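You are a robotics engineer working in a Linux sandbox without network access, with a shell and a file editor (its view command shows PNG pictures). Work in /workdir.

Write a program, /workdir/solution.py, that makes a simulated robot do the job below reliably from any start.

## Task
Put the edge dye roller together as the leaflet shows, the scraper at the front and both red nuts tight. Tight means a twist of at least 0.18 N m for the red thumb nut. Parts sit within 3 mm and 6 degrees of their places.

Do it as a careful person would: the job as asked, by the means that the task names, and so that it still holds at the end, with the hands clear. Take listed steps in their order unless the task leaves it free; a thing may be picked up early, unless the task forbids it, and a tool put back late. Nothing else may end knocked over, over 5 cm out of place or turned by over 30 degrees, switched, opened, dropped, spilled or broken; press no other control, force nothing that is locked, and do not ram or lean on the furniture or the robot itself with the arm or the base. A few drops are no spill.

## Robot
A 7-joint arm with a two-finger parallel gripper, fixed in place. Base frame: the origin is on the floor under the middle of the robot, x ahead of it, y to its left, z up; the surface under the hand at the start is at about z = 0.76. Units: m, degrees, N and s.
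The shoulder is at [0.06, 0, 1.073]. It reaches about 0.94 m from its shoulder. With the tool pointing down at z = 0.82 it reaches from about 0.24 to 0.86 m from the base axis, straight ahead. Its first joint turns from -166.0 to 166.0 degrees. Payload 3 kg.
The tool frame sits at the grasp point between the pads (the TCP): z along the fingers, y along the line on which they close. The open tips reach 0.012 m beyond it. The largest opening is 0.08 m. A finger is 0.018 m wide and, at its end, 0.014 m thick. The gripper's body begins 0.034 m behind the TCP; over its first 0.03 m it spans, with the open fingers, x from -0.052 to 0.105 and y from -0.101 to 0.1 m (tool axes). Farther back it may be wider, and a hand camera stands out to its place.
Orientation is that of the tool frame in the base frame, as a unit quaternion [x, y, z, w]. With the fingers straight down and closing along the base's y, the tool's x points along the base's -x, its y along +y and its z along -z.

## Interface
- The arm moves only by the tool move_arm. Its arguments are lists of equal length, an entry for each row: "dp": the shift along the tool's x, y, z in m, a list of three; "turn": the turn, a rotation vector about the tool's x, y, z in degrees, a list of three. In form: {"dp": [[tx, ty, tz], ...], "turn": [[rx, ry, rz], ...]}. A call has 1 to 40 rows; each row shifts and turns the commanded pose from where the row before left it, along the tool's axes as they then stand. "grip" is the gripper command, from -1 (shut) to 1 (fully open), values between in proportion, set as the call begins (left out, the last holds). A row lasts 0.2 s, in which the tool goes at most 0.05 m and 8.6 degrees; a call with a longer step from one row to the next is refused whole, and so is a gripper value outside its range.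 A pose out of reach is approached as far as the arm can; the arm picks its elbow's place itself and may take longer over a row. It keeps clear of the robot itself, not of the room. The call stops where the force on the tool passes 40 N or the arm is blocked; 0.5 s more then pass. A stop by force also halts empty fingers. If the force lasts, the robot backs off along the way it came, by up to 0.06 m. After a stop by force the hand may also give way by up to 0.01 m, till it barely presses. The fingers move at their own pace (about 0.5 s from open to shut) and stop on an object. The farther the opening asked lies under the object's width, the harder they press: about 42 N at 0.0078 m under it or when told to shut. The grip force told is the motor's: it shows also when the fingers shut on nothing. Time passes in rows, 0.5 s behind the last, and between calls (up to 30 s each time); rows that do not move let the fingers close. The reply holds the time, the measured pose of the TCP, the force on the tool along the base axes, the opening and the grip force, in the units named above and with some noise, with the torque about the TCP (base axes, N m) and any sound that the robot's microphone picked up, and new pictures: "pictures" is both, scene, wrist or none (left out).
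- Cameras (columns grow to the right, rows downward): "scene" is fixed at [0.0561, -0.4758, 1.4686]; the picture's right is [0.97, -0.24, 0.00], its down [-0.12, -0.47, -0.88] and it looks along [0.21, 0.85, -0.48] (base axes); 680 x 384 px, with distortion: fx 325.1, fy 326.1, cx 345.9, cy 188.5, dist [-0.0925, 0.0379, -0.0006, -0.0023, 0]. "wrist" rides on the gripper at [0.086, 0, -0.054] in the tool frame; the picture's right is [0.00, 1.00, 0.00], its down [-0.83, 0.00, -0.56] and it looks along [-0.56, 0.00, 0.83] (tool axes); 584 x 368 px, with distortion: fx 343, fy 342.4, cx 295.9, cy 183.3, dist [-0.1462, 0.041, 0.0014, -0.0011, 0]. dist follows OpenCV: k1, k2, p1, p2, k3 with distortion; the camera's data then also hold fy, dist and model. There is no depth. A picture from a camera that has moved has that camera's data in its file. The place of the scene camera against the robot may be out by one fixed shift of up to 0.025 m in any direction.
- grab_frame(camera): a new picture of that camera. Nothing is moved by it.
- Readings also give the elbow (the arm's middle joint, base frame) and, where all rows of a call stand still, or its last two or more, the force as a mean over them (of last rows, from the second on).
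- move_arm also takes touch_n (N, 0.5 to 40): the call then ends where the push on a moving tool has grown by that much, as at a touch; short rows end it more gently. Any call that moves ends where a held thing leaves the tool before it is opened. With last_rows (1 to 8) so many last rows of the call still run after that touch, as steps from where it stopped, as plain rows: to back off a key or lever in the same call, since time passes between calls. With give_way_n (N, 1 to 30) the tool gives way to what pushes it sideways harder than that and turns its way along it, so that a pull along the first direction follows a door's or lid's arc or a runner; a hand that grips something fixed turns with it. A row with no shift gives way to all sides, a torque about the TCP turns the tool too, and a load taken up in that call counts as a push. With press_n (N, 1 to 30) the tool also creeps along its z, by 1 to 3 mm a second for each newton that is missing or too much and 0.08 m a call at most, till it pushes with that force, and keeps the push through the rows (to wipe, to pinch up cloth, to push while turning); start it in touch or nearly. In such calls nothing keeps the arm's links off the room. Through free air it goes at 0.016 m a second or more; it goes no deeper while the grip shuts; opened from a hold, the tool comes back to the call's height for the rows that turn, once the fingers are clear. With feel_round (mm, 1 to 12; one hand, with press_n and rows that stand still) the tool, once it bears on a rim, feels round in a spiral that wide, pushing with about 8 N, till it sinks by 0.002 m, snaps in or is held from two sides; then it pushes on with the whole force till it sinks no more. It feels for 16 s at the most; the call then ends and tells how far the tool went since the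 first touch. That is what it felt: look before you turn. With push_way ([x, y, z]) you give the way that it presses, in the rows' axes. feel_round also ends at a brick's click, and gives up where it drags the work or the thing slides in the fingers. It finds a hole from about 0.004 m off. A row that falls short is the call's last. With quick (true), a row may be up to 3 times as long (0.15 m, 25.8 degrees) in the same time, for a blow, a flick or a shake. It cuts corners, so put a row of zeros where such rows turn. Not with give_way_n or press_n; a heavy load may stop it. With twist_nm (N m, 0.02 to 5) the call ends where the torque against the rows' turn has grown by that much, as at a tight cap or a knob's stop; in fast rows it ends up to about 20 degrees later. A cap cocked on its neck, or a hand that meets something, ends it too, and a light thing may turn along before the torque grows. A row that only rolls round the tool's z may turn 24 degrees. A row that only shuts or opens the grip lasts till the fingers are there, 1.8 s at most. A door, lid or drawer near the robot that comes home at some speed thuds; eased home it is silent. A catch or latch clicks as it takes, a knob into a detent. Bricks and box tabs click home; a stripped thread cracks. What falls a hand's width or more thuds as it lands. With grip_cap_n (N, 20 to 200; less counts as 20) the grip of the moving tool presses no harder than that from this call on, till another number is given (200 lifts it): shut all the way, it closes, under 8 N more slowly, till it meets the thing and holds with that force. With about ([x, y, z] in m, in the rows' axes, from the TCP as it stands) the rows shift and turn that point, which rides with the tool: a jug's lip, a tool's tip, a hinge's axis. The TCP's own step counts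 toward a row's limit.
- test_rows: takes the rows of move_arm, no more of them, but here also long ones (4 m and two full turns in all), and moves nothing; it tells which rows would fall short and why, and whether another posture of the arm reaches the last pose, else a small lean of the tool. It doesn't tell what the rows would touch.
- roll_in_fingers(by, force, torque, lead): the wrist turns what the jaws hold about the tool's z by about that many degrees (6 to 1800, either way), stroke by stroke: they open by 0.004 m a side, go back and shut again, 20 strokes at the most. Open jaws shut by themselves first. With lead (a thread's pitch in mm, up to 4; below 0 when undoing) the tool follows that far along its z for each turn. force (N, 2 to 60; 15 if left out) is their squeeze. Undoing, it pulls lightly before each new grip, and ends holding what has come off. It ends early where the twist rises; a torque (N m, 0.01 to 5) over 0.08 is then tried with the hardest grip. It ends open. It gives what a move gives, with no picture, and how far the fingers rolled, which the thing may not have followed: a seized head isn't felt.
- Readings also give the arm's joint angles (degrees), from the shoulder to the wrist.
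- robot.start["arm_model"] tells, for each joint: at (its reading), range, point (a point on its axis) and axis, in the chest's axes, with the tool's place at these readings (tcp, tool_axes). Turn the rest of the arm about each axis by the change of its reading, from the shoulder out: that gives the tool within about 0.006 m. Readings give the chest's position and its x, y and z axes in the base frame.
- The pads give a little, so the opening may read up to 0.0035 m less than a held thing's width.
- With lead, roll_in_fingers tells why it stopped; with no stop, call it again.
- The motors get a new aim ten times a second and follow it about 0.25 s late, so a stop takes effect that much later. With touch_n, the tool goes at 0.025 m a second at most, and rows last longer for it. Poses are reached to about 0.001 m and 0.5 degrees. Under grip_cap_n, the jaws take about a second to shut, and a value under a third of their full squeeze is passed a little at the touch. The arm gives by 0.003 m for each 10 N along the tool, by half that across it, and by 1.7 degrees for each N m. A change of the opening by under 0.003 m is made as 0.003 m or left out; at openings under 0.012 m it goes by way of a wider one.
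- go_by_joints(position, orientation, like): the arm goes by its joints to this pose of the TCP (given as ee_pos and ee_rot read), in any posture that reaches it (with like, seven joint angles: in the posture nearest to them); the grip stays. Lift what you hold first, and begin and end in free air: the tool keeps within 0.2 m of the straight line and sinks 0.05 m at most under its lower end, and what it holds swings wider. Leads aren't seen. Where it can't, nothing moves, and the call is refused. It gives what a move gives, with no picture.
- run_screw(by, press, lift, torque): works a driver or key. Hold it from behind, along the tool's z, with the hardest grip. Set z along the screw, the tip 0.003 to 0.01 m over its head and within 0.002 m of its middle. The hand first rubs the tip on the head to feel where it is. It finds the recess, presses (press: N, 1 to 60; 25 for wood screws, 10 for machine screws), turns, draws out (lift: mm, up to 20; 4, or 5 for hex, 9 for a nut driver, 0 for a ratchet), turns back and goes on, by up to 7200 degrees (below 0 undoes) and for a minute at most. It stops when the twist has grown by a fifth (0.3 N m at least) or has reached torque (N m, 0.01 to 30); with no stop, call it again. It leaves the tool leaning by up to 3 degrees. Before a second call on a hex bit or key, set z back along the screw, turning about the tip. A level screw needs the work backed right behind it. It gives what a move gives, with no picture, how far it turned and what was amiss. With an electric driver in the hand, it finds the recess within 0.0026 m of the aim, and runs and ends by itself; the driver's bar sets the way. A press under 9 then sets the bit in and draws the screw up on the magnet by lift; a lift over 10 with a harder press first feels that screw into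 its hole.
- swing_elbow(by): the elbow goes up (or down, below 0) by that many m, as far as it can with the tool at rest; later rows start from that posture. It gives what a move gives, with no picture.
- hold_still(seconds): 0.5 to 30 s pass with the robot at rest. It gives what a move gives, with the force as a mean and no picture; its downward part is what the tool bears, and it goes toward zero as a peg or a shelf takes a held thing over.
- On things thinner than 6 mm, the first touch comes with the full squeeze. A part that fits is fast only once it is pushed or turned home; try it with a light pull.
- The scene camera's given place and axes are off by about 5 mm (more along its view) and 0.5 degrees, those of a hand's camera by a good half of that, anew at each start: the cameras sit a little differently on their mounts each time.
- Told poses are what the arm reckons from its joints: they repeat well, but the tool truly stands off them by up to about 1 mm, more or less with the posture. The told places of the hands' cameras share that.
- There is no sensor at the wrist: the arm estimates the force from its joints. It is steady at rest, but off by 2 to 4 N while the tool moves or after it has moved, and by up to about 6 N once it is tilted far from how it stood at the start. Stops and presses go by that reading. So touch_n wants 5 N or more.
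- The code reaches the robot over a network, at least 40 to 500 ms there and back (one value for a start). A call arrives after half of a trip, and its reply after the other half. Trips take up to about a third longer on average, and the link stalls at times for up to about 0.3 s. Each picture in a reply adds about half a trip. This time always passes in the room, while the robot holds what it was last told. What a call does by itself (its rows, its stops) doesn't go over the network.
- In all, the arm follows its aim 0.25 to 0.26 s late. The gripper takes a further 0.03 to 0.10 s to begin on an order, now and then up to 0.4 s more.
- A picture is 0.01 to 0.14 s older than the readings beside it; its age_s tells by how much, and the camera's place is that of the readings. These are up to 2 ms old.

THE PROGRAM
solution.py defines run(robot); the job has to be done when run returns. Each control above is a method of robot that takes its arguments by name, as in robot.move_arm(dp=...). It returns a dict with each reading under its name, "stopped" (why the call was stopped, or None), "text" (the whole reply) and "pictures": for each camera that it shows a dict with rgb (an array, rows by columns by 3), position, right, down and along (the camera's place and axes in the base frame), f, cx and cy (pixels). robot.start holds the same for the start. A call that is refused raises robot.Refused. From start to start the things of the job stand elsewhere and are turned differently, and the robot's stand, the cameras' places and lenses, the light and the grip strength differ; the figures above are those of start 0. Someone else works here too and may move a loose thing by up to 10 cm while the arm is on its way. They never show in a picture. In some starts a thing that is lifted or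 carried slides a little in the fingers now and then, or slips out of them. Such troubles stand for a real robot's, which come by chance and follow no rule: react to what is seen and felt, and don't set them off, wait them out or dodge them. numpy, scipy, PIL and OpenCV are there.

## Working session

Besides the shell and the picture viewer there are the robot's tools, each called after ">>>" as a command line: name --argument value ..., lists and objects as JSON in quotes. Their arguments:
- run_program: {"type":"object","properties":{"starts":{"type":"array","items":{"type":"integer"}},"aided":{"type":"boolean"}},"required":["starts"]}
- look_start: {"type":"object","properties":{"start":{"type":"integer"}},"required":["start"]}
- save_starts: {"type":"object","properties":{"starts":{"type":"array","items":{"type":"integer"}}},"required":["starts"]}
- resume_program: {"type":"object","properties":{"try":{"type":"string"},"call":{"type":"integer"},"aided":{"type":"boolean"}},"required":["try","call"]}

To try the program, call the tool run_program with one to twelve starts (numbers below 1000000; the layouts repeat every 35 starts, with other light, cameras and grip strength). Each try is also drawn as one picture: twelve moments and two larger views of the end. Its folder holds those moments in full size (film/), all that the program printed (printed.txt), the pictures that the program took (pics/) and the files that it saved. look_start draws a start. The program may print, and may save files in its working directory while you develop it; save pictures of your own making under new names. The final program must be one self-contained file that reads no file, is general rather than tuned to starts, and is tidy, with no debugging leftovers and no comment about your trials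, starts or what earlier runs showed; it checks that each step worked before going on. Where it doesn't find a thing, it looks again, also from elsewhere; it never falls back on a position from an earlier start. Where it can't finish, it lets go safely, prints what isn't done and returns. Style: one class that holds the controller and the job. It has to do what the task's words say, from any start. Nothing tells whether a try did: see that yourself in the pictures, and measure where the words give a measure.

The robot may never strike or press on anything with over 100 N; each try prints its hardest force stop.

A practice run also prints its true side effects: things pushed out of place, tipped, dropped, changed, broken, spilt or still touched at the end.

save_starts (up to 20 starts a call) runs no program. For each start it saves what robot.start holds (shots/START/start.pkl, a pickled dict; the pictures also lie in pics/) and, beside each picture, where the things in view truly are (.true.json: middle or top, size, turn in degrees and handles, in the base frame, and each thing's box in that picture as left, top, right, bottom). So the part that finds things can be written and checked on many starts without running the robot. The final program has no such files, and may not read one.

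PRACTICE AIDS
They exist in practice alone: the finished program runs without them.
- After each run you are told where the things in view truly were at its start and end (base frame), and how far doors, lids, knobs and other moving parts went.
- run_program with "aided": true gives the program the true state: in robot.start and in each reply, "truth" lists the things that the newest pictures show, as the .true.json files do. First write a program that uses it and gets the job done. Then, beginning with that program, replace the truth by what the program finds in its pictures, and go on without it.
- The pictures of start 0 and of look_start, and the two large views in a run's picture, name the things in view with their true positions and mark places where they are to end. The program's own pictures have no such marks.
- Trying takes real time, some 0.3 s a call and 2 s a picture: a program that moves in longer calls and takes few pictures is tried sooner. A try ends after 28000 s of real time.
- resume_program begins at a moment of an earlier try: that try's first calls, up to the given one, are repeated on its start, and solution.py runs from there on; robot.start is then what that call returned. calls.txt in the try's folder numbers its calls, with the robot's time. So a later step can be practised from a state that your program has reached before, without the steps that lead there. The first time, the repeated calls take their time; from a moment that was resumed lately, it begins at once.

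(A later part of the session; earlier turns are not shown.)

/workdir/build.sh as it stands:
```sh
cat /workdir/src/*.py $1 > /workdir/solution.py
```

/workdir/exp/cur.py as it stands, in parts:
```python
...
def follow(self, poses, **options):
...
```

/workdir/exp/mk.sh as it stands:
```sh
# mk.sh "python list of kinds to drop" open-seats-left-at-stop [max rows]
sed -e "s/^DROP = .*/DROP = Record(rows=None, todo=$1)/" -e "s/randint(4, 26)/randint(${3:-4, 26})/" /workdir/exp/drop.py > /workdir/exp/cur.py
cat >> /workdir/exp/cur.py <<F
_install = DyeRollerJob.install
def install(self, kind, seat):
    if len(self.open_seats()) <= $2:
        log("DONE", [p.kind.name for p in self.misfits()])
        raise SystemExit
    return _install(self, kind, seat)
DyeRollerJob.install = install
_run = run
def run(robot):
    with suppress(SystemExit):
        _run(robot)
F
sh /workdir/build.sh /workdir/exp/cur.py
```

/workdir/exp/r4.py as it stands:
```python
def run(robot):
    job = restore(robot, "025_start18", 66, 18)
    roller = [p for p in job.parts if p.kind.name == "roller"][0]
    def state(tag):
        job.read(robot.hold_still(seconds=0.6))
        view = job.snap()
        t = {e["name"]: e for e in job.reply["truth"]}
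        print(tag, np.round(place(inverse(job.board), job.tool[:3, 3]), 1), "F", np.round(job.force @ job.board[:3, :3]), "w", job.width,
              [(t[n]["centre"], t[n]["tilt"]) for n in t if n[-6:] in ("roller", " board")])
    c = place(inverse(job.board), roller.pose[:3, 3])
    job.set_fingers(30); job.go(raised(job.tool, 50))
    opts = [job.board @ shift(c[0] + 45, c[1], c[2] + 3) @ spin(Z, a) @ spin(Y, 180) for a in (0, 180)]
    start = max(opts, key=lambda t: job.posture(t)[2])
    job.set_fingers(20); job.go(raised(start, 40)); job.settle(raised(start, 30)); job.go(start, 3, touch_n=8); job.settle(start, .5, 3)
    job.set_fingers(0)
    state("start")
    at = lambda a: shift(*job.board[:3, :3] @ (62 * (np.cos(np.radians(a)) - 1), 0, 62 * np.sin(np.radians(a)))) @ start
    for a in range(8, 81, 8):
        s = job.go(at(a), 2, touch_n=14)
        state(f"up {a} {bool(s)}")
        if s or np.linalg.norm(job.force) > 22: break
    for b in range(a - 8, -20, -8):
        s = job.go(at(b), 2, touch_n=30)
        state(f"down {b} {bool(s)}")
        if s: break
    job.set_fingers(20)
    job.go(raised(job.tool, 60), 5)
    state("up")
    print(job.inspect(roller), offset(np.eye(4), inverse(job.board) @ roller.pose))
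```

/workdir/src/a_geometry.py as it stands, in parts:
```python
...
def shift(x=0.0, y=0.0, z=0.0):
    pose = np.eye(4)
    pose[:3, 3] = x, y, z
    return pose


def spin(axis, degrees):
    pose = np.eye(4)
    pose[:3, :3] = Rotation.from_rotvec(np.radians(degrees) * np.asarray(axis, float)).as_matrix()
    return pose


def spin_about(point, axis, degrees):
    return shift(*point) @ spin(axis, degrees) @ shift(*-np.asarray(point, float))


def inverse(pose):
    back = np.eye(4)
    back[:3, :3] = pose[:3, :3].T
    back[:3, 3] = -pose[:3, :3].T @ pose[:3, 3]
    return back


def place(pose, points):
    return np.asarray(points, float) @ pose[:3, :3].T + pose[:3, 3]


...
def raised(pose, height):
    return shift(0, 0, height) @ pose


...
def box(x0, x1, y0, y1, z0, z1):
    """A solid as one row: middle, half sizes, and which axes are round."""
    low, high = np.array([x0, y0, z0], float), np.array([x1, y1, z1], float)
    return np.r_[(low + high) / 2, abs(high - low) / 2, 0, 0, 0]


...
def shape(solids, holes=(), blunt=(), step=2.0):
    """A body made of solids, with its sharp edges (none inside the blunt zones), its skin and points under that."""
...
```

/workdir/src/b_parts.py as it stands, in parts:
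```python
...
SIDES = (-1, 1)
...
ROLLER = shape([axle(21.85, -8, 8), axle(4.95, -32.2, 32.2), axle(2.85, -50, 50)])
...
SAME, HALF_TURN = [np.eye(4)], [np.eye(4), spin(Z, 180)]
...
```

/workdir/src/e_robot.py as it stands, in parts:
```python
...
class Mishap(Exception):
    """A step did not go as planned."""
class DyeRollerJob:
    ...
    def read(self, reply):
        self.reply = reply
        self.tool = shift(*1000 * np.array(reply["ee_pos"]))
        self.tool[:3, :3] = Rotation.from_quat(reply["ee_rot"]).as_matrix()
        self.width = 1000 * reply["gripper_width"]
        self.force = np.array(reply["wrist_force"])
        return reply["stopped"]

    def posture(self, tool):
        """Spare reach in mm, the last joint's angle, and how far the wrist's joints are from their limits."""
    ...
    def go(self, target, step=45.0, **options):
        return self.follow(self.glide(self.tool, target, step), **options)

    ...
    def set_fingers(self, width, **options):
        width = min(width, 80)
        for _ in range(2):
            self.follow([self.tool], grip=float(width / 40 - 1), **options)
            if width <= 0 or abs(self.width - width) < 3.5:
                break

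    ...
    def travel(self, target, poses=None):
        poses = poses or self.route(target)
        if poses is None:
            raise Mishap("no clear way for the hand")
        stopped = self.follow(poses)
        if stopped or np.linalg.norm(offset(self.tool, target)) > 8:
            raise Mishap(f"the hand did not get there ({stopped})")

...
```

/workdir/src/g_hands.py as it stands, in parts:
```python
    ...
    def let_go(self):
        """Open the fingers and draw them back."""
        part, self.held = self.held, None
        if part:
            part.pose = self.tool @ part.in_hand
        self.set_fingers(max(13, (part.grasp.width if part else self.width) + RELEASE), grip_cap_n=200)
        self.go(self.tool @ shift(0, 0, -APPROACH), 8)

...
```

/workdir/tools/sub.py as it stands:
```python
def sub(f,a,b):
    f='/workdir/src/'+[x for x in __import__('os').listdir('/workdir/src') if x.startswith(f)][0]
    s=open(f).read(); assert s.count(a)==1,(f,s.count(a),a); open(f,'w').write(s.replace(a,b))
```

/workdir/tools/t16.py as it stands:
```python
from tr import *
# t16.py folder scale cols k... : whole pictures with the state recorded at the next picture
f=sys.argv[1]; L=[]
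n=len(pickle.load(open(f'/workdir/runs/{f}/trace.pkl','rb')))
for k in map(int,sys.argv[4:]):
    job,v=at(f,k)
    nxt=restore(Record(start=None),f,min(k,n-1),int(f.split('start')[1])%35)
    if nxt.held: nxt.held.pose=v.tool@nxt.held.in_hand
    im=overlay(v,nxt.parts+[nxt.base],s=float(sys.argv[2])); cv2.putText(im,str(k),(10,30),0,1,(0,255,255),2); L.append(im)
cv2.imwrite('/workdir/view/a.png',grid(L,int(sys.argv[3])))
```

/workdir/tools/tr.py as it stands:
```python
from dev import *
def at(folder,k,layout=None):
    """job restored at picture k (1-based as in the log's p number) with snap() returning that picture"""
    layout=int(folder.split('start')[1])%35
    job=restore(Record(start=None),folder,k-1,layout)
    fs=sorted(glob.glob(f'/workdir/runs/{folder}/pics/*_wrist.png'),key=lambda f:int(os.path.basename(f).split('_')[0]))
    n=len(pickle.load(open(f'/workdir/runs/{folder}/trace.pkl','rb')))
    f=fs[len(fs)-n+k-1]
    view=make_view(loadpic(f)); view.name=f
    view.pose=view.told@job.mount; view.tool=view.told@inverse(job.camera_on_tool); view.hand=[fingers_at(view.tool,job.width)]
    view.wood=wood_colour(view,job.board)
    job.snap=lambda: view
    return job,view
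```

>>> resume_program --try "025_start18" --call 208 --aided true

```text
start 18: the program ran to its end; ended at 554 s after 36 calls; force stops 0; side effects: none; picture: runs/032_start18/film.png
truly, at the start (base frame, m): dye tank middle [0.575, 0.521, 0.784], turned -11.0 degrees; orange scraper middle [0.394, 0.521, 0.788], turned -45.0 degrees; bearing block middle [0.404, 0.589, 0.791], turned 64.0 degrees; bearing block middle [0.442, 0.477, 0.791], turned 119.0 degrees; brass roller middle [0.684, 0.239, 0.795], turned -45.0 degrees; fence plate middle [0.794, 0.299, 0.777], turned 146.0 degrees; red thumb nut middle [0.772, 0.15, 0.781], turned -45.0 degrees; red thumb nut middle [0.846, 0.217, 0.781], turned -45.0 degrees; dye roller board middle [0.62, 0.38, 0.778], turned -45.0 degrees; dye roller base middle [0.641, 0.401, 0.81], turned -45.0 degrees
truly, at the end (base frame, m): dye tank middle [0.64, 0.401, 0.804], turned -45.0 degrees; orange scraper middle [0.623, 0.384, 0.812], turned -45.0 degrees; bearing block middle [0.671, 0.372, 0.811], turned -45.0 degrees; bearing block middle [0.612, 0.431, 0.811], turned 135.0 degrees; brass roller middle [0.683, 0.239, 0.793], turned -45.0 degrees; fence plate middle [0.794, 0.299, 0.777], turned 146.0 degrees; red thumb nut middle [0.772, 0.15, 0.781], turned -45.0 degrees; red thumb nut middle [0.846, 0.217, 0.781], turned -45.0 degrees; dye roller base middle [0.641, 0.401, 0.81], turned -45.0 degrees; dye roller board middle [0.62, 0.38, 0.778], turned -45.0 degrees; cobbler's hammer middle [0.953, 0.443, 0.774], turned -84.0 degrees; dye roller leaflet middle [1.025, -0.021, 0.893], turned -36.0 degrees
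start [189.8 -84.8  29.1] F [-0.  0. -1.] w 5.5 [([0.684, 0.239, 0.795], 1), ([0.62, 0.38, 0.778], 0)]
up 8 True [189.9 -85.   30.6] F [-0.  1. -1.] w 5.5 [([0.684, 0.239, 0.796], 0), ([0.62, 0.38, 0.778], 0)]
down 0 False [190.  -84.9  30. ] F [-2.  2.  0.] w 5.5 [([0.684, 0.239, 0.796], 1), ([0.62, 0.38, 0.778], 0)]
down -8 False [189.8 -84.8  24.5] F [-2.  1.  5.] w 5.3 [([0.684, 0.239, 0.794], 5), ([0.62, 0.38, 0.778], 0)]
down -16 False [189.1 -85.   15.2] F [0. 2. 9.] w 5.5 [([0.683, 0.239, 0.793], 12), ([0.62, 0.38, 0.778], 0)]
up [187.7 -86.7  68.6] F [-1. -1. -1.] w 19.5 [([0.683, 0.239, 0.793], 13), ([0.62, 0.38, 0.778], 0)]
True [144.83 -85.35  23.93  19.4   -0.01 178.88]
```

```bash
cd /workdir; python3 - <<'E'
s=open('exp/r4.py').read()
i=s.index('    for a in range(8, 81, 8)'); j=s.index('    job.set_fingers(20)\n    job.go(raised(job.tool, 60)')
s=s[:i]+'''    aim = start
    def to(a):
        nonlocal aim
        stopped = job.follow([shift(*(at(a) - aim)[:3, 3] * t) @ job.tool for t in (0.33, 0.66, 1)])
        aim = at(a)
        state(f"{a} {bool(stopped)}")
        return stopped or np.linalg.norm(job.force) > (19 if job.force[2] < 0 else 31) or job.width < 3
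    for a in range(5, 81, 5):
        if to(a): break
    for b in range(a - 10, -50, -10):
        if to(b): break
'''+s[j:]
open('exp/r4.py','w').write(s)
E
sh build.sh exp/r4.py; cut -c1-150 /tmp/s_nut.txt
```

```text
0 [171, 29, 0, 0, 0, -67] thu w27 c8 0/0
2 [179, 4, 14, -22, 88, 22] thu w27 c34 17/8 | thu w27 c21 33/30
4 [272, -149, 5, -35, 85, 35] thu w27 c41 0/26 | thu w27 c20 33/30
6 [118, 15, 25, 179, 19, 0] TOPPLE | FAIL
8 [220, 8, 14, -124, 8, 124] thu w27 c36 35/54
10 [172, 4, 14, 104, 38, -104] thu w27 c33 11/14 | thu w27 c20 33/30
12 [122, -48, 14, -114, 25, 114] thu w27 c38 5/20 | thu w27 c20 33/30
14 [183, 52, 14, 74, 66, -74] thu w27 c38 41/48
16 [236, -32, 14, -51, 79, 51] thu w27 c49 20/31 | thu w27 c20 33/30
18 [275, -109, 6, -79, 24, 127] thu w27 c21 27/36
20 [219, -59, 25, -174, 46, 0] TOPPLE | thu w27 c72 18/54 156s | thu w27 c48 19/43 | thu w27 c20 33/30
22 [136, 22, 0, 0, 0, 58] thu w27 c8 0/0
24 [105, 25, 14, 8, 90, -8] thu w27 c33 17/8 | thu w27 c20 33/30
```

>>> resume_program --try "025_start18" --call 208 --aided true

```text
start 18: the program ran to its end; ended at 635 s after 89 calls; force stops 0; side effects: none; picture: runs/033_start18/film.png
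truly, at the start (base frame, m): dye tank middle [0.575, 0.521, 0.784], turned -11.0 degrees; orange scraper middle [0.394, 0.521, 0.788], turned -45.0 degrees; bearing block middle [0.404, 0.589, 0.791], turned 64.0 degrees; bearing block middle [0.442, 0.477, 0.791], turned 119.0 degrees; brass roller middle [0.684, 0.239, 0.795], turned -45.0 degrees; fence plate middle [0.794, 0.299, 0.777], turned 146.0 degrees; red thumb nut middle [0.772, 0.15, 0.781], turned -45.0 degrees; red thumb nut middle [0.846, 0.217, 0.781], turned -45.0 degrees; dye roller board middle [0.62, 0.38, 0.778], turned -45.0 degrees; dye roller base middle [0.641, 0.401, 0.81], turned -45.0 degrees
truly, at the end (base frame, m): dye tank middle [0.637, 0.403, 0.804], turned -45.0 degrees; orange scraper middle [0.619, 0.386, 0.812], turned -45.0 degrees; bearing block middle [0.666, 0.373, 0.811], turned -45.0 degrees; bearing block middle [0.608, 0.432, 0.811], turned 134.0 degrees; brass roller middle [0.686, 0.235, 0.792], turned -42.0 degrees; fence plate middle [0.787, 0.296, 0.777], turned 144.0 degrees; red thumb nut middle [0.766, 0.15, 0.781], turned -45.0 degrees; red thumb nut middle [0.838, 0.213, 0.781], turned -46.0 degrees; dye roller base middle [0.638, 0.403, 0.81], turned -45.0 degrees; dye roller board middle [0.616, 0.382, 0.778], turned -45.0 degrees; cobbler's hammer middle [0.953, 0.443, 0.774], turned -84.0 degrees; dye roller leaflet middle [1.025, -0.021, 0.893], turned -36.0 degrees
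 0. -5.] w 5.5 [([0.684, 0.239, 0.797], 2), ([0.62, 0.38, 0.778], 0)]
10 False [189.6 -85.1  38.5] F [ 2.  1. -7.] w 5.5 [([0.683, 0.239, 0.798], 6), ([0.62, 0.38, 0.778], 0)]
15 False [189.1 -84.9  43.5] F [ 2.  1. -7.] w 5.5 [([0.683, 0.239, 0.799], 10), ([0.62, 0.38, 0.778], 0)]
20 False [187.4 -85.3  48.6] F [ 3.  1. -8.] w 5.5 [([0.682, 0.239, 0.801], 14), ([0.619, 0.38, 0.778], 0)]
25 False [185.4 -86.1  54.5] F [ 2. -0. -6.] w 5.5 [([0.681, 0.239, 0.803], 19), ([0.619, 0.38, 0.778], 0)]
30 False [182.9 -86.   59.6] F [ 2. -1. -4.] w 5.5 [([0.681, 0.24, 0.804], 23), ([0.619, 0.38, 0.778], 0)]
35 False [180.1 -85.8  65.1] F [ 2. -2. -4.] w 5.5 [([0.68, 0.241, 0.806], 28), ([0.619, 0.38, 0.778], 0)]
40 False [177.2 -85.5  69.8] F [ 3. -2. -3.] w 5.5 [([0.679, 0.241, 0.808], 33), ([0.619, 0.38, 0.778], 0)]
45 False [173.8 -85.5  74.2] F [ 4. -2. -2.] w 5.5 [([0.679, 0.242, 0.809], 37), ([0.619, 0.38, 0.778], 0)]
50 False [170.2 -85.6  78.1] F [ 4. -2. -1.] w 5.5 [([0.678, 0.243, 0.81], 41), ([0.619, 0.38, 0.778], 0)]
55 False [166.1 -85.5  82.1] F [ 4. -2. -0.] w 5.5 [([0.677, 0.244, 0.811], 46), ([0.619, 0.38, 0.778], 0)]
60 False [162.  -85.2  85.7] F [ 5. -2.  1.] w 5.5 [([0.676, 0.245, 0.812], 50), ([0.619, 0.38, 0.778], 0)]
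65 False [158.2 -85.8  87.5] F [ 8. -4.  2.] w 5.6 [([0.675, 0.246, 0.813], 53), ([0.618, 0.381, 0.778], 0)]
70 False [154.5 -86.1  88.9] F [ 8. -3. -0.] w 5.6 [([0.674, 0.247, 0.813], 54), ([0.618, 0.381, 0.778], 0)]
75 False [149.7 -86.7  89.5] F [ 7. -0. -8.] w 5.5 [([0.672, 0.247, 0.813], 54), ([0.617, 0.382, 0.778], 0)]
80 False [140.2 -84.9  91.3] F [-2. -1. -1.] w 5.2 [([0.669, 0.252, 0.813], 58), ([0.616, 0.382, 0.778], 0)]
70 False [149.7 -85.   87.4] F [-4. -2. -3.] w 5.2 [([0.671, 0.249, 0.813], 49), ([0.616, 0.382, 0.778], 0)]
60 False [159.2 -85.2  82.8] F [-4. -0. -2.] w 5.2 [([0.674, 0.246, 0.813], 40), ([0.616, 0.382, 0.778], 0)]
50 False [168.5 -85.   76.4] F [-4.  1. -2.] w 5.2 [([0.678, 0.242, 0.812], 31), ([0.616, 0.382, 0.778], 0)]
40 False [175.8 -85.3  68.7] F [-4. -1. -1.] w 5.2 [([0.681, 0.239, 0.81], 23), ([0.616, 0.382, 0.778], 0)]
30 False [180.8 -85.6  60.5] F [-6. -2.  1.] w 5.3 [([0.683, 0.237, 0.807], 14), ([0.616, 0.382, 0.778], 0)]
20 True [185.5 -85.1  53.7] F [-2. -1.  1.] w 0.0 [([0.686, 0.235, 0.792], 25), ([0.616, 0.382, 0.778], 0)]
up [185.4 -85.5 113.1] F [-2. -0.  0.] w 20.0 [([0.686, 0.235, 0.792], 25), ([0.616, 0.382, 0.778], 0)]
False [ 145.09  -85.24   26.4    -2.16   -2.46 -179.85]
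```

```bash
cd /workdir
cat > /tmp/e.py <<'E'
from sub import sub
sub('b_','''HOLDERS = shape([*[box(-288, -232, -90 + 2 * s, -90 + 7 * s, 0, 12) for s in SIDES],
                 *[box(170 + 36 * i, 170 + 44 * i, -85 + 3.5 * j, -85 + 12 * j, 0, 28) for i in SIDES for j in SIDES],
                 *[box(170 + 36 * i, 170 + 44 * i, -90, -80, 0, 22) for i in SIDES]])
HOLDER_TOP = shift(-260, -90, 12)
''','''HOLDER_TOP, CRADLE = shift(-260, -90, 12), shift(170, -85, 24)
HOLDERS = shape([*[box(-288, -232, -90 + 2 * s, -90 + 7 * s, 0, 12) for s in SIDES],
                 *[box(170 + 36 * i, 170 + 44 * i, -85 + 3.5 * j, -85 + 12 * j, 0, 28) for i in SIDES for j in SIDES],
                 *[box(170 + 36 * i, 170 + 44 * i, -90, -80, 0, 22) for i in SIDES]])
''')
sub('g_','''            self.let_go()
            raise Mishap(f"the {name} sticks")
''','''            self.let_go()
            if part.form is ROLLER:
                self.pry(part)
            raise Mishap(f"the {part.kind.name} sticks")

    def pry(self, roller):
        """If the roller's thick shaft is wedged in a notch of its cradle, ease it out by swinging the other end up."""
        cradle = self.board @ CRADLE
        x, y, z = (inverse(cradle) @ roller.pose)[:3, 3]
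        if 5 < abs(x) < 36 and np.hypot(y, z) < 6:
            side = np.sign(x)
            notch, end = np.array([42 * side, y, z + 3]), np.array([x - side * min(45, abs(x) + 24), y, z + 3])
            turn = max((half @ spin(Y, 180) for half in HALF_TURN), key=lambda turn: self.posture(cradle @ turn)[2])
            arc = [cradle @ shift(*place(spin_about(notch, side * Y, angle), end)) @ turn for angle in range(0, 81, 2)]
            self.set_fingers(20)
            self.travel(raised(arc[0], 30))
            if not self.go(arc[0], 3, touch_n=8):
                self.set_fingers(0)
                self.follow(arc[1:], touch_n=30) or self.follow(arc[:16:-1], touch_n=20)
            self.let_go()
''')
sub('g_','''        start, name = self.tool, self.held.kind.name
''','''        start, part = self.tool, self.held
''')
E
cd tools; PYTHONPATH=. python /tmp/e.py; cd ..; python3 - <<'E'
import numpy as np
from scipy.spatial.transform import Rotation as R
for side in (-1,1): print(R.from_rotvec(np.radians(40)*side*np.array([0,1,0])).apply([-side*62,0,0]))
E
cut -c1-150 /tmp/s_nut.txt | tail -n +14; cut -c1-150 /tmp/s_tank.txt; sh exp/mk.sh "[]" 3
```

```text
[47.49475547  0.         39.8528318 ]
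[-47.49475547   0.          39.8528318 ]
26 [275, -75, 14, 29, 87, -29] TOPPLE | FAIL
28 [238, 31, 0, 0, 0, -23] thu w27 c8 0/0
30 [227, -68, 14, 21, 88, -21] thu w27 c37 0/26 | thu w27 c20 33/30
32 [144, -54, 14, -57, 76, 57] thu w27 c46 26/8 | thu w27 c21 33/30
34 [124, -30, 14, -54, 78, 54] thu w27 c51 20/20 | thu w27 c20 33/30
0 [-194, 20, 0, 0, 0, -67] dye w56 c13 11/11
1 [5, -128, 0, 0, 0, 21] dye w56 c12 17/17
2 [-36, -103, 38, 88, 22, 22] dye w56 c42 41/48 33s | dye w56 c15 5/5
3 [-33, -101, 38, 58, 85, 85] dye w56 c45 41/48 23s | dye w56 c14 5/5
4 [-59, -89, 38, 73, -64, -64] dye w56 c48 0/0 25s | dye w56 c41 35/54 20s | dye w56 c13 12/11
5 [-134, 10, 0, 0, 0, 28] dye w3 c17 0/0
6 [-156, -52, 38, 84, 37, 37] dye w56 c42 41/48 23s | dye w56 c15 5/5
7 [-132, 34, 0, 0, 0, -33] dye w56 c12 17/17
```

>>> run_program --starts '[18,53]' --aided true

```text
start 18: the program ran to its end; ended at 1331 s after 519 calls; force stops 0; side effects: none; picture: runs/034_start18/film.png
truly, at the start (base frame, m): dye tank middle [0.575, 0.521, 0.784], turned -11.0 degrees; orange scraper middle [0.394, 0.521, 0.788], turned -45.0 degrees; bearing block middle [0.404, 0.589, 0.791], turned 64.0 degrees; bearing block middle [0.442, 0.477, 0.791], turned 119.0 degrees; brass roller middle [0.684, 0.239, 0.795], turned -45.0 degrees; fence plate middle [0.794, 0.299, 0.777], turned 146.0 degrees; red thumb nut middle [0.772, 0.15, 0.781], turned -45.0 degrees; red thumb nut middle [0.846, 0.217, 0.781], turned -45.0 degrees; dye roller board middle [0.62, 0.38, 0.778], turned -45.0 degrees; dye roller base middle [0.641, 0.401, 0.81], turned -45.0 degrees
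truly, at the end (base frame, m): dye tank middle [0.633, 0.398, 0.804], turned -47.0 degrees; orange scraper middle [0.615, 0.381, 0.812], turned -47.0 degrees; bearing block middle [0.662, 0.367, 0.811], turned -46.0 degrees; bearing block middle [0.604, 0.428, 0.811], turned 133.0 degrees; brass roller middle [0.67, 0.234, 0.797], turned -47.0 degrees; fence plate middle [0.783, 0.292, 0.777], turned 144.0 degrees; red thumb nut middle [0.757, 0.143, 0.781], turned -47.0 degrees; red thumb nut middle [0.833, 0.208, 0.781], turned -47.0 degrees; dye roller base middle [0.633, 0.398, 0.81], turned -47.0 degrees; dye roller board middle [0.611, 0.377, 0.778], turned -47.0 degrees; cobbler's hammer middle [0.953, 0.443, 0.774], turned -84.0 degrees; dye roller leaflet middle [1.025, -0.021, 0.893], turned -36.0 degrees
[c121 p39] MISHAP the bearing block slipped out of the fingers
[c196 p61] MISHAP the roller sticks
[c227 p70] MISHAP the roller sticks
[c255 p79] MISHAP the roller sticks
[c283 p88] MISHAP the roller sticks
[c313 p97] MISHAP the roller sticks
[c342 p106] MISHAP the roller sticks
[c370 p115] MISHAP the roller sticks
[c398 p124] MISHAP the roller sticks
[c428 p133] MISHAP the roller sticks
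[c446 p141] PARK roller 45.12 61.7 [   4.07    0.      9.14   -0.   -156.     -0.  ] [-177.15    3.3    22.9     9.29  -21.73   45.65]
[c457 p142] MISHAP the roller sticks
[c475 p150] PARK roller 44.23 61.7 [   3.09    0.      9.51 -177.78   -0.     28.16] [-145.02  -76.02   21.61    0.      0.     76.34]
[c485 p151] MISHAP the roller sticks
[c516 p160] MISHAP the roller sticks
Stopped, because the roller sticks. Not done: roller, fence plate, thumb nut, thumb nut.

start 53: the program ran to its end; ended at 2422 s after 715 calls; force stops 0; side effects: none; picture: runs/034_start53/film.png
truly, at the start (base frame, m): dye tank middle [0.575, 0.521, 0.784], turned -11.0 degrees; orange scraper middle [0.394, 0.521, 0.788], turned -45.0 degrees; bearing block middle [0.404, 0.589, 0.791], turned 64.0 degrees; bearing block middle [0.442, 0.477, 0.791], turned 119.0 degrees; brass roller middle [0.684, 0.239, 0.795], turned -45.0 degrees; fence plate middle [0.794, 0.299, 0.777], turned 146.0 degrees; red thumb nut middle [0.772, 0.15, 0.781], turned -45.0 degrees; red thumb nut middle [0.846, 0.217, 0.781], turned -45.0 degrees; dye roller board middle [0.62, 0.38, 0.778], turned -45.0 degrees; dye roller base middle [0.641, 0.401, 0.81], turned -45.0 degrees
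truly, at the end (base frame, m): dye tank middle [0.617, 0.418, 0.804], turned -50.0 degrees; orange scraper middle [0.599, 0.402, 0.812], turned -50.0 degrees; bearing block middle [0.644, 0.387, 0.811], turned -50.0 degrees; bearing block middle [0.589, 0.45, 0.811], turned 130.0 degrees; brass roller middle [0.651, 0.256, 0.801], turned -48.0 degrees; fence plate middle [0.766, 0.312, 0.777], turned 143.0 degrees; red thumb nut middle [0.732, 0.149, 0.781], turned -33.0 degrees; red thumb nut middle [0.814, 0.227, 0.781], turned -48.0 degrees; dye roller base middle [0.617, 0.419, 0.81], turned -50.0 degrees; dye roller board middle [0.595, 0.4, 0.778], turned -48.0 degrees; cobbler's hammer middle [0.953, 0.443, 0.774], turned -84.0 degrees
 dye tank
[c295 p105] PARK dye tank 19.37 74 [  0.    -1.38   3.14 -32.85 -32.85 -85.58] [-115.4   -74.48   52.59  -81.05 -104.4   101.48]
[c303 p106] MISHAP the dye tank was not gripped
[c311 p109] BASE SOUGHT 0.27 [-18.31  24.02   9.01   0.01   0.01   2.15]
[c325 p116] NO GRASP dye tank
[c341 p124] PARK roller 15.15 34 [   0.      0.     20.    127.28 -127.28    0.  ] [-126.36  -83.53   21.93    0.      0.    167.02]
[c357 p125] MISHAP the roller sticks
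[c365 p128] BASE SOUGHT 0.27 [-19.3   23.01   9.42   0.02  -0.     2.17]
[c379 p135] NO GRASP dye tank
[c395 p143] PARK roller 19.52 34 [  0.     4.16  19.56 120.95 120.95 -12.71] [-249.39    2.27   21.93    1.99   17.46  166.16]
[c407 p144] MISHAP the roller sticks
[c415 p147] BASE SOUGHT 0.28 [-18.74  23.84   9.09   0.01   0.01   2.09]
[c429 p154] NO GRASP dye tank
[c445 p162] PARK roller 21.97 34 [   0.     -6.18   19.02 -117.56  117.56   18.62] [-249.39    2.27   21.93   -3.82   25.52 -161.14]
[c458 p163] MISHAP the roller sticks
[c466 p166] BASE SOUGHT 0.28 [-18.6   24.1    8.69   0.     0.02   2.1 ]
[c480 p173] NO GRASP dye tank
[c496 p181] PARK roller 23.9 34 [   0.     -5.87   18.07 -117.56 -117.56  -18.62] [-249.39    2.27   21.93   -3.82   25.52 -161.14]
[c509 p182] MISHAP the roller sticks
[c517 p185] BASE SOUGHT 0.27 [-19.32  22.82   8.96   0.02   0.     2.14]
[c531 p192] NO GRASP dye tank
[c547 p200] PARK roller 25.54 34 [   0.      4.16   19.56  120.95 -120.95   12.71] [-126.36  -83.53   21.93    1.99   17.46  166.16]
[c561 p201] MISHAP the roller sticks
[c569 p204] BASE SOUGHT 0.27 [-19.77  22.58   8.91   0.02   0.01   1.26]
[c583 p211] NO GRASP dye tank
[c599 p219] PARK roller 31.13 61.7 [  -0.21    0.     -1.99 -179.75   -0.      9.42] [-168.75  -14.96   21.93   -0.     -0.   -132.98]
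[c613 p220] MISHAP the roller sticks
[c621 p223] BASE SOUGHT 0.27 [-20.04  22.52   8.93   0.03   0.01   0.49]
[c635 p230] NO GRASP dye tank
[c651 p238] PARK roller 31.69 61.7 [  0.81   0.    -1.83   0.   156.     0.  ] [-249.39    2.27   21.93    0.      0.    137.02]
[c663 p239] MISHAP the roller sticks
[c671 p242] BASE SOUGHT 0.27 [-20.16  22.47   9.02   0.02  -0.02   1.79]
[c685 p249] NO GRASP dye tank
[c701 p257] PARK roller 32.88 34 [   0.     -6.18   19.02 -117.56 -117.56  -18.62] [-249.39    2.27   21.93   -3.82   25.52 -161.14]
[c712 p258] MISHAP the roller sticks
Stopped, because the roller sticks. Not done: dye tank, scraper, bearing block, bearing block, roller, fence plate, thumb nut, thumb nut.
```

```bash
cd /workdir; awk -F'[c ]' '$2>=178 && $2<=256' runs/034_start18/log.txt | cut -c1-60,125-200 | grep -v "   \[(\|sits"; cd tools; python t16.py 034_start18 1.0 3 61 63 64 70 72 73
```

```text
[c178 p60] inspect roller 0.6 [-0.32 -0.01  1.27  1.23  1.24
[c178 p60] planned roller
[c178 p60] plan roller 14.11 34 [   0.      0.     20.    12
[c181 p61] refit roller 0.64 0.65 [-0.11  0.39 -0.08 -0.03 -
[c185 p61] gripped 15.8 32.2 [-0.4 -1.5  1.4] [ 0.86 -1.1   
[c186 p61]    stopped: stopped in row 3: the force on the toon the ro [-4.6 -2.2  2.2]
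[c194 p61]    stopped: stopped in row 14: the held thing lef3  0.8]
[c196 p61] MISHAP the roller sticks
[c200 p62]   base 0.67 [-4.46 -1.42  0.64  0.05  0.13 -0.51]
[c204 p64] inspect roller 0.61 [-4.31 -1.85  2.36 -4.39 -4.8
[c210 p67]   base 0.68 [ 0.23  0.48 -0.33  0.05  0.06 -0.08]
[c214 p69] inspect roller 0.61 [ 0.08 -0.03 -0.22  0.06  0.0
[c214 p69] planned roller
[c214 p69] plan roller 14.12 34 [  0.     0.    20.   127.28
[c217 p70] refit roller 0.54 0.57 [-0.07  0.04 -0.15 -0.09 -
[c223 p70] gripped 15.8 32.3 [-0.9 -2.7 -0.5] [ 0.66 -0.81  
[c224 p70]    stopped: stopped in row 2: the force on the toon the ro [-4.9 -2.5 -0.4]
[c227 p70] MISHAP the roller sticks
[c231 p71]   base 0.67 [-0.64 -0.52  0.31  0.06  0.13 -0.08]
[c235 p73] inspect roller 0.62 [ 0.32 -0.26  0.03  0.22 -0.0
[c241 p76]   base 0.68 [ 0.04  0.16 -0.28  0.07  0.06 -0.02]
[c245 p78] inspect roller 0.61 [-0.03  0.17  0.16 -0.03 -0.0
[c245 p78] planned roller
[c245 p78] plan roller 20.47 34 [   0.      6.18   19.02  11
[c248 p79] refit roller 0.54 0.58 [ 0.02 -0.11 -0.09 -0.01 -
[c251 p79] gripped 15.8 31.8 [-0.6  0.1  0.3] [ 0.8  -0.6   
[c252 p79]    stopped: stopped in row 2: the force on the toon the ro [-4.5  0.6 -0.3]
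[c255 p79] MISHAP the roller sticks
```

View /workdir/view/a.png

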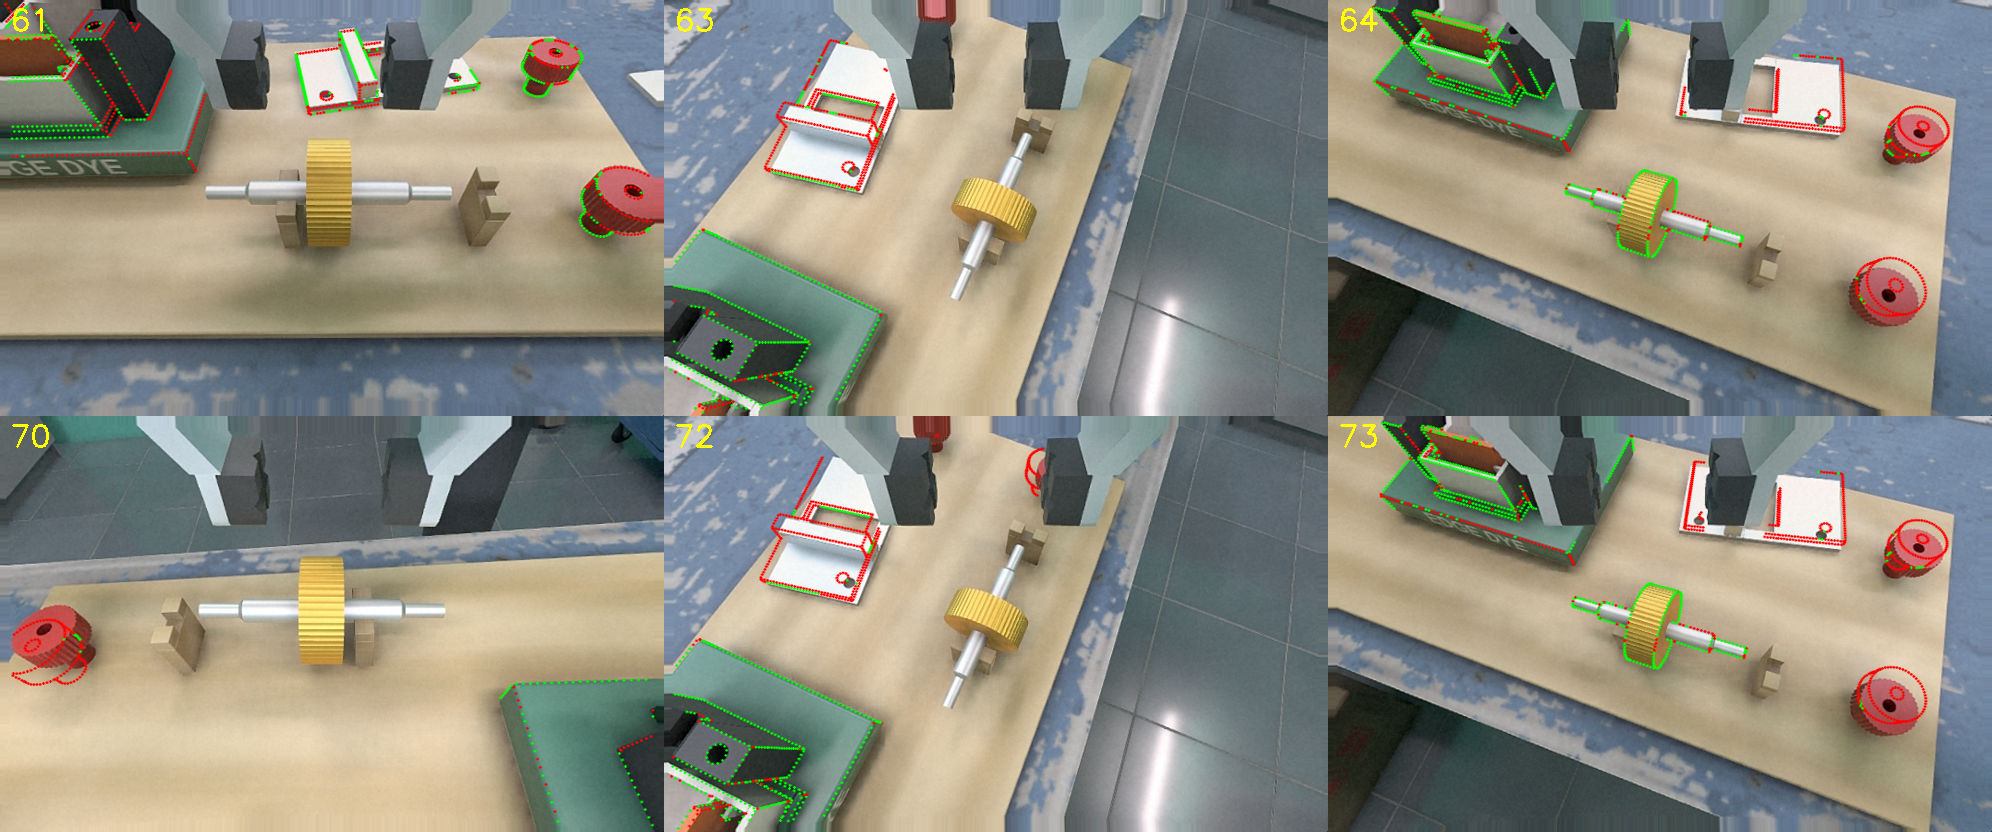

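```bash
cd /workdir; cut -c1-150 /tmp/s_tank.txt | grep -E "FAIL|TOPPLE|ROOM"; wc -l /tmp/s_*.txt; cut -c1-170 /tmp/s_plate.txt /tmp/s_roller.txt | grep -E "FAIL|TOPPLE|ROOM"; python3 - <<'E'
s=open('exp/r4.py').read()
i=s.index('    for a in range(5, 81, 5)'); j=s.index('    job.set_fingers(20)\n    job.go(raised(job.tool, 60)')
s=s[:i]+'''    job.follow([at(a) for a in range(2, 57, 2)], touch_n=30); state("56")
    for k in range(9):
        stopped = job.follow([shift(*job.board[:3, :3] @ (-0.6 * t, 0, 1.2 * t)) @ job.tool for t in (1, 2, 3)])
        state(f"{k} {bool(stopped)}")
        if stopped or np.linalg.norm(job.force) > 24 or job.width < 3: break
    job.go(at(48), 2, touch_n=10); state("back")
'''+s[j:]
open('exp/r5.py','w').write(s)
E
sh build.sh exp/r5.py
```

```text
10 [-26, -154, 34, 73, -69, -88] ROOM | fen w60 c15 0/0 47s | ROOM | fen w60 c14 5/5 49s | ROOM | fen w60 c14 5/5 41s | ROOM | fen w60 c14 5/5 41s | R
16 [-239, -9, 38, 79, 51, 51] ROOM | bea w60 c7 6/5 49s | ROOM | bea w60 c7 0/0 35s | ROOM | bea w60 c7 0/0 61s | dye w3 c52 41/48 | dye w56 c14 11/11
  35 /tmp/s_block.txt
  18 /tmp/s_nut.txt
  35 /tmp/s_plate.txt
  35 /tmp/s_roller.txt
  35 /tmp/s_tank.txt
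 158 total
```

>>> resume_program --try "025_start18" --call 208 --aided true

```text
start 18: the program ran to its end; ended at 550 s after 33 calls; force stops 0; side effects: none; picture: runs/035_start18/film.png
truly, at the start (base frame, m): dye tank middle [0.575, 0.521, 0.784], turned -11.0 degrees; orange scraper middle [0.394, 0.521, 0.788], turned -45.0 degrees; bearing block middle [0.404, 0.589, 0.791], turned 64.0 degrees; bearing block middle [0.442, 0.477, 0.791], turned 119.0 degrees; brass roller middle [0.684, 0.239, 0.795], turned -45.0 degrees; fence plate middle [0.794, 0.299, 0.777], turned 146.0 degrees; red thumb nut middle [0.772, 0.15, 0.781], turned -45.0 degrees; red thumb nut middle [0.846, 0.217, 0.781], turned -45.0 degrees; dye roller board middle [0.62, 0.38, 0.778], turned -45.0 degrees; dye roller base middle [0.641, 0.401, 0.81], turned -45.0 degrees
truly, at the end (base frame, m): dye tank middle [0.639, 0.4, 0.804], turned -45.0 degrees; orange scraper middle [0.621, 0.383, 0.812], turned -45.0 degrees; bearing block middle [0.669, 0.371, 0.811], turned -45.0 degrees; bearing block middle [0.611, 0.43, 0.811], turned 135.0 degrees; brass roller middle [0.681, 0.238, 0.797], turned -45.0 degrees; fence plate middle [0.792, 0.298, 0.777], turned 145.0 degrees; red thumb nut middle [0.769, 0.149, 0.781], turned -45.0 degrees; red thumb nut middle [0.844, 0.215, 0.781], turned -45.0 degrees; dye roller base middle [0.64, 0.4, 0.81], turned -45.0 degrees; dye roller board middle [0.618, 0.379, 0.778], turned -45.0 degrees; cobbler's hammer middle [0.953, 0.443, 0.774], turned -84.0 degrees; dye roller leaflet middle [1.025, -0.021, 0.893], turned -36.0 degrees
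start [190.1 -85.   28.9] F [-1.  1. -0.] w 5.5 [([0.683, 0.238, 0.795], 1), ([0.62, 0.38, 0.778], 0)]
56 [184.2 -85.2  55.3] F [-1.  1. -0.] w 0.0 [([0.681, 0.238, 0.797], 4), ([0.618, 0.379, 0.778], 0)]
0 False [182.5 -85.   58.7] F [-2.  0. -0.] w 0.0 [([0.681, 0.238, 0.797], 4), ([0.618, 0.379, 0.778], 0)]
back [169.  -85.1  75.2] F [-2. -1.  1.] w 0.0 [([0.681, 0.238, 0.797], 4), ([0.618, 0.379, 0.778], 0)]
up [169.  -85.6 135.2] F [-2. -1.  0.] w 20.0 [([0.681, 0.238, 0.797], 4), ([0.618, 0.379, 0.778], 0)]
True [144.   -87.75  28.12  -0.01  -4.01  -0.19]
```

```bash
cd /workdir; python3 - <<'E'
s=open('exp/r4.py').read()
s=s.replace("c[2] + 3)","c[2] - 1)")
i=s.index('    for a in range(5, 81, 5)'); j=s.index('    job.set_fingers(20)\n    job.go(raised(job.tool, 60)')
s=s[:i]+'''    for a in range(0, 80, 10):
        stopped = job.follow([shift(*(at(a + t) - at(a))[:3, 3]) @ job.tool for t in np.arange(0.25, 10.1, 0.25)])
        print(job.force @ job.board[:3, :3], end=" ")
        state(f"{a + 10} {bool(stopped)}")
        if stopped or job.width < 3: break
    job.follow([at(a) for a in range(78, 44, -2)], touch_n=10); state("back")
'''+s[j:]
open('exp/r5.py','w').write(s)
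E
sh build.sh exp/r5.py; cut -c1-170 /tmp/s_roller.txt | head -40 | awk '{ $1=$1; print }' | cut -c1-110 | sort -t'c' -k3 | head -0; grep -c "" /tmp/s_roller.txt; grep -o "c[0-9]* " /tmp/s_roller.txt | tr -d 'c ' | sort -n | tail -5 | tr '\n' ' '
```

```text
35
17 18 19 22 39 
```

>>> resume_program --try "025_start18" --call 208 --aided true

```text
start 18: the program ran to its end; ended at 635 s after 49 calls; force stops 0; side effects: none; picture: runs/036_start18/film.png
truly, at the start (base frame, m): dye tank middle [0.575, 0.521, 0.784], turned -11.0 degrees; orange scraper middle [0.394, 0.521, 0.788], turned -45.0 degrees; bearing block middle [0.404, 0.589, 0.791], turned 64.0 degrees; bearing block middle [0.442, 0.477, 0.791], turned 119.0 degrees; brass roller middle [0.684, 0.239, 0.795], turned -45.0 degrees; fence plate middle [0.794, 0.299, 0.777], turned 146.0 degrees; red thumb nut middle [0.772, 0.15, 0.781], turned -45.0 degrees; red thumb nut middle [0.846, 0.217, 0.781], turned -45.0 degrees; dye roller board middle [0.62, 0.38, 0.778], turned -45.0 degrees; dye roller base middle [0.641, 0.401, 0.81], turned -45.0 degrees
truly, at the end (base frame, m): dye tank middle [0.638, 0.402, 0.804], turned -45.0 degrees; orange scraper middle [0.62, 0.385, 0.812], turned -45.0 degrees; bearing block middle [0.668, 0.372, 0.811], turned -45.0 degrees; bearing block middle [0.609, 0.431, 0.811], turned 135.0 degrees; brass roller middle [0.685, 0.234, 0.792], turned -48.0 degrees; fence plate middle [0.79, 0.298, 0.777], turned 145.0 degrees; red thumb nut middle [0.769, 0.15, 0.781], turned -45.0 degrees; red thumb nut middle [0.842, 0.216, 0.781], turned -46.0 degrees; dye roller base middle [0.639, 0.402, 0.81], turned -45.0 degrees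; dye roller board middle [0.618, 0.381, 0.778], turned -45.0 degrees; cobbler's hammer middle [0.953, 0.443, 0.774], turned -84.0 degrees; dye roller leaflet middle [1.025, -0.021, 0.893], turned -36.0 degrees
start [189.8 -84.8  24.9] F [-1.  1. -1.] w 5.5 [([0.684, 0.239, 0.795], 1), ([0.62, 0.38, 0.778], 0)]
[ -1.7688853   -0.63328098 -10.        ] 10 False [189.3 -84.8  35.1] F [-2. -1. -6.] w 5.3 [([0.683, 0.239, 0.798], 7), ([0.62, 0.38, 0.778], 0)]
[  1.84096609   1.41097266 -11.5       ] 20 False [187.  -84.9  46.4] F [ 1. -0. -9.] w 5.5 [([0.683, 0.239, 0.802], 16), ([0.62, 0.38, 0.778], 0)]
[ 2.19040827 -0.92309892 -6.8       ] 30 False [182.8 -85.   56.2] F [ 1. -2. -6.] w 5.6 [([0.682, 0.24, 0.805], 25), ([0.62, 0.38, 0.778], 0)]
[ 5.16099953 -0.50406726 -6.8       ] 40 False [178. -85.  65.] F [ 4. -1. -5.] w 5.7 [([0.68, 0.242, 0.808], 35), ([0.619, 0.38, 0.778], 0)]
[ 7.28331311  0.05788032 -5.6       ] 50 False [170.8 -85.1  73.9] F [ 5. -1. -4.] w 5.7 [([0.677, 0.244, 0.811], 46), ([0.619, 0.38, 0.778], 0)]
[ 8.90953162 -0.01569525 -7.3       ] 60 False [163.6 -86.   79.4] F [ 3. -4. -4.] w 5.7 [([0.673, 0.247, 0.814], 54), ([0.618, 0.381, 0.778], 0)]
[-2.90299484 -2.18692043 -2.8       ] 70 False [151.4 -85.1  83.6] F [-3. -2. -3.] w 5.6 [([0.666, 0.256, 0.817], 55), ([0.618, 0.381, 0.778], 0)]
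[-1.55563250e+00  2.74044125e-03 -2.80000000e+00] 80 False [139.3 -84.9  89. ] F [-2. -0. -3.] w 5.6 [([0.657, 0.264, 0.823], 55), ([0.618, 0.381, 0.778], 0)]
back [170.2 -85.9  69.9] F [-5. -1. -1.] w 5.5 [([0.673, 0.247, 0.81], 42), ([0.618, 0.381, 0.778], 0)]
up [170.7 -85.6 129.7] F [-2. -0.  0.] w 19.5 [([0.685, 0.234, 0.792], 25), ([0.618, 0.381, 0.778], 0)]
False [ 145.09  -85.24   26.4    -2.16   -2.46 -179.85]
```

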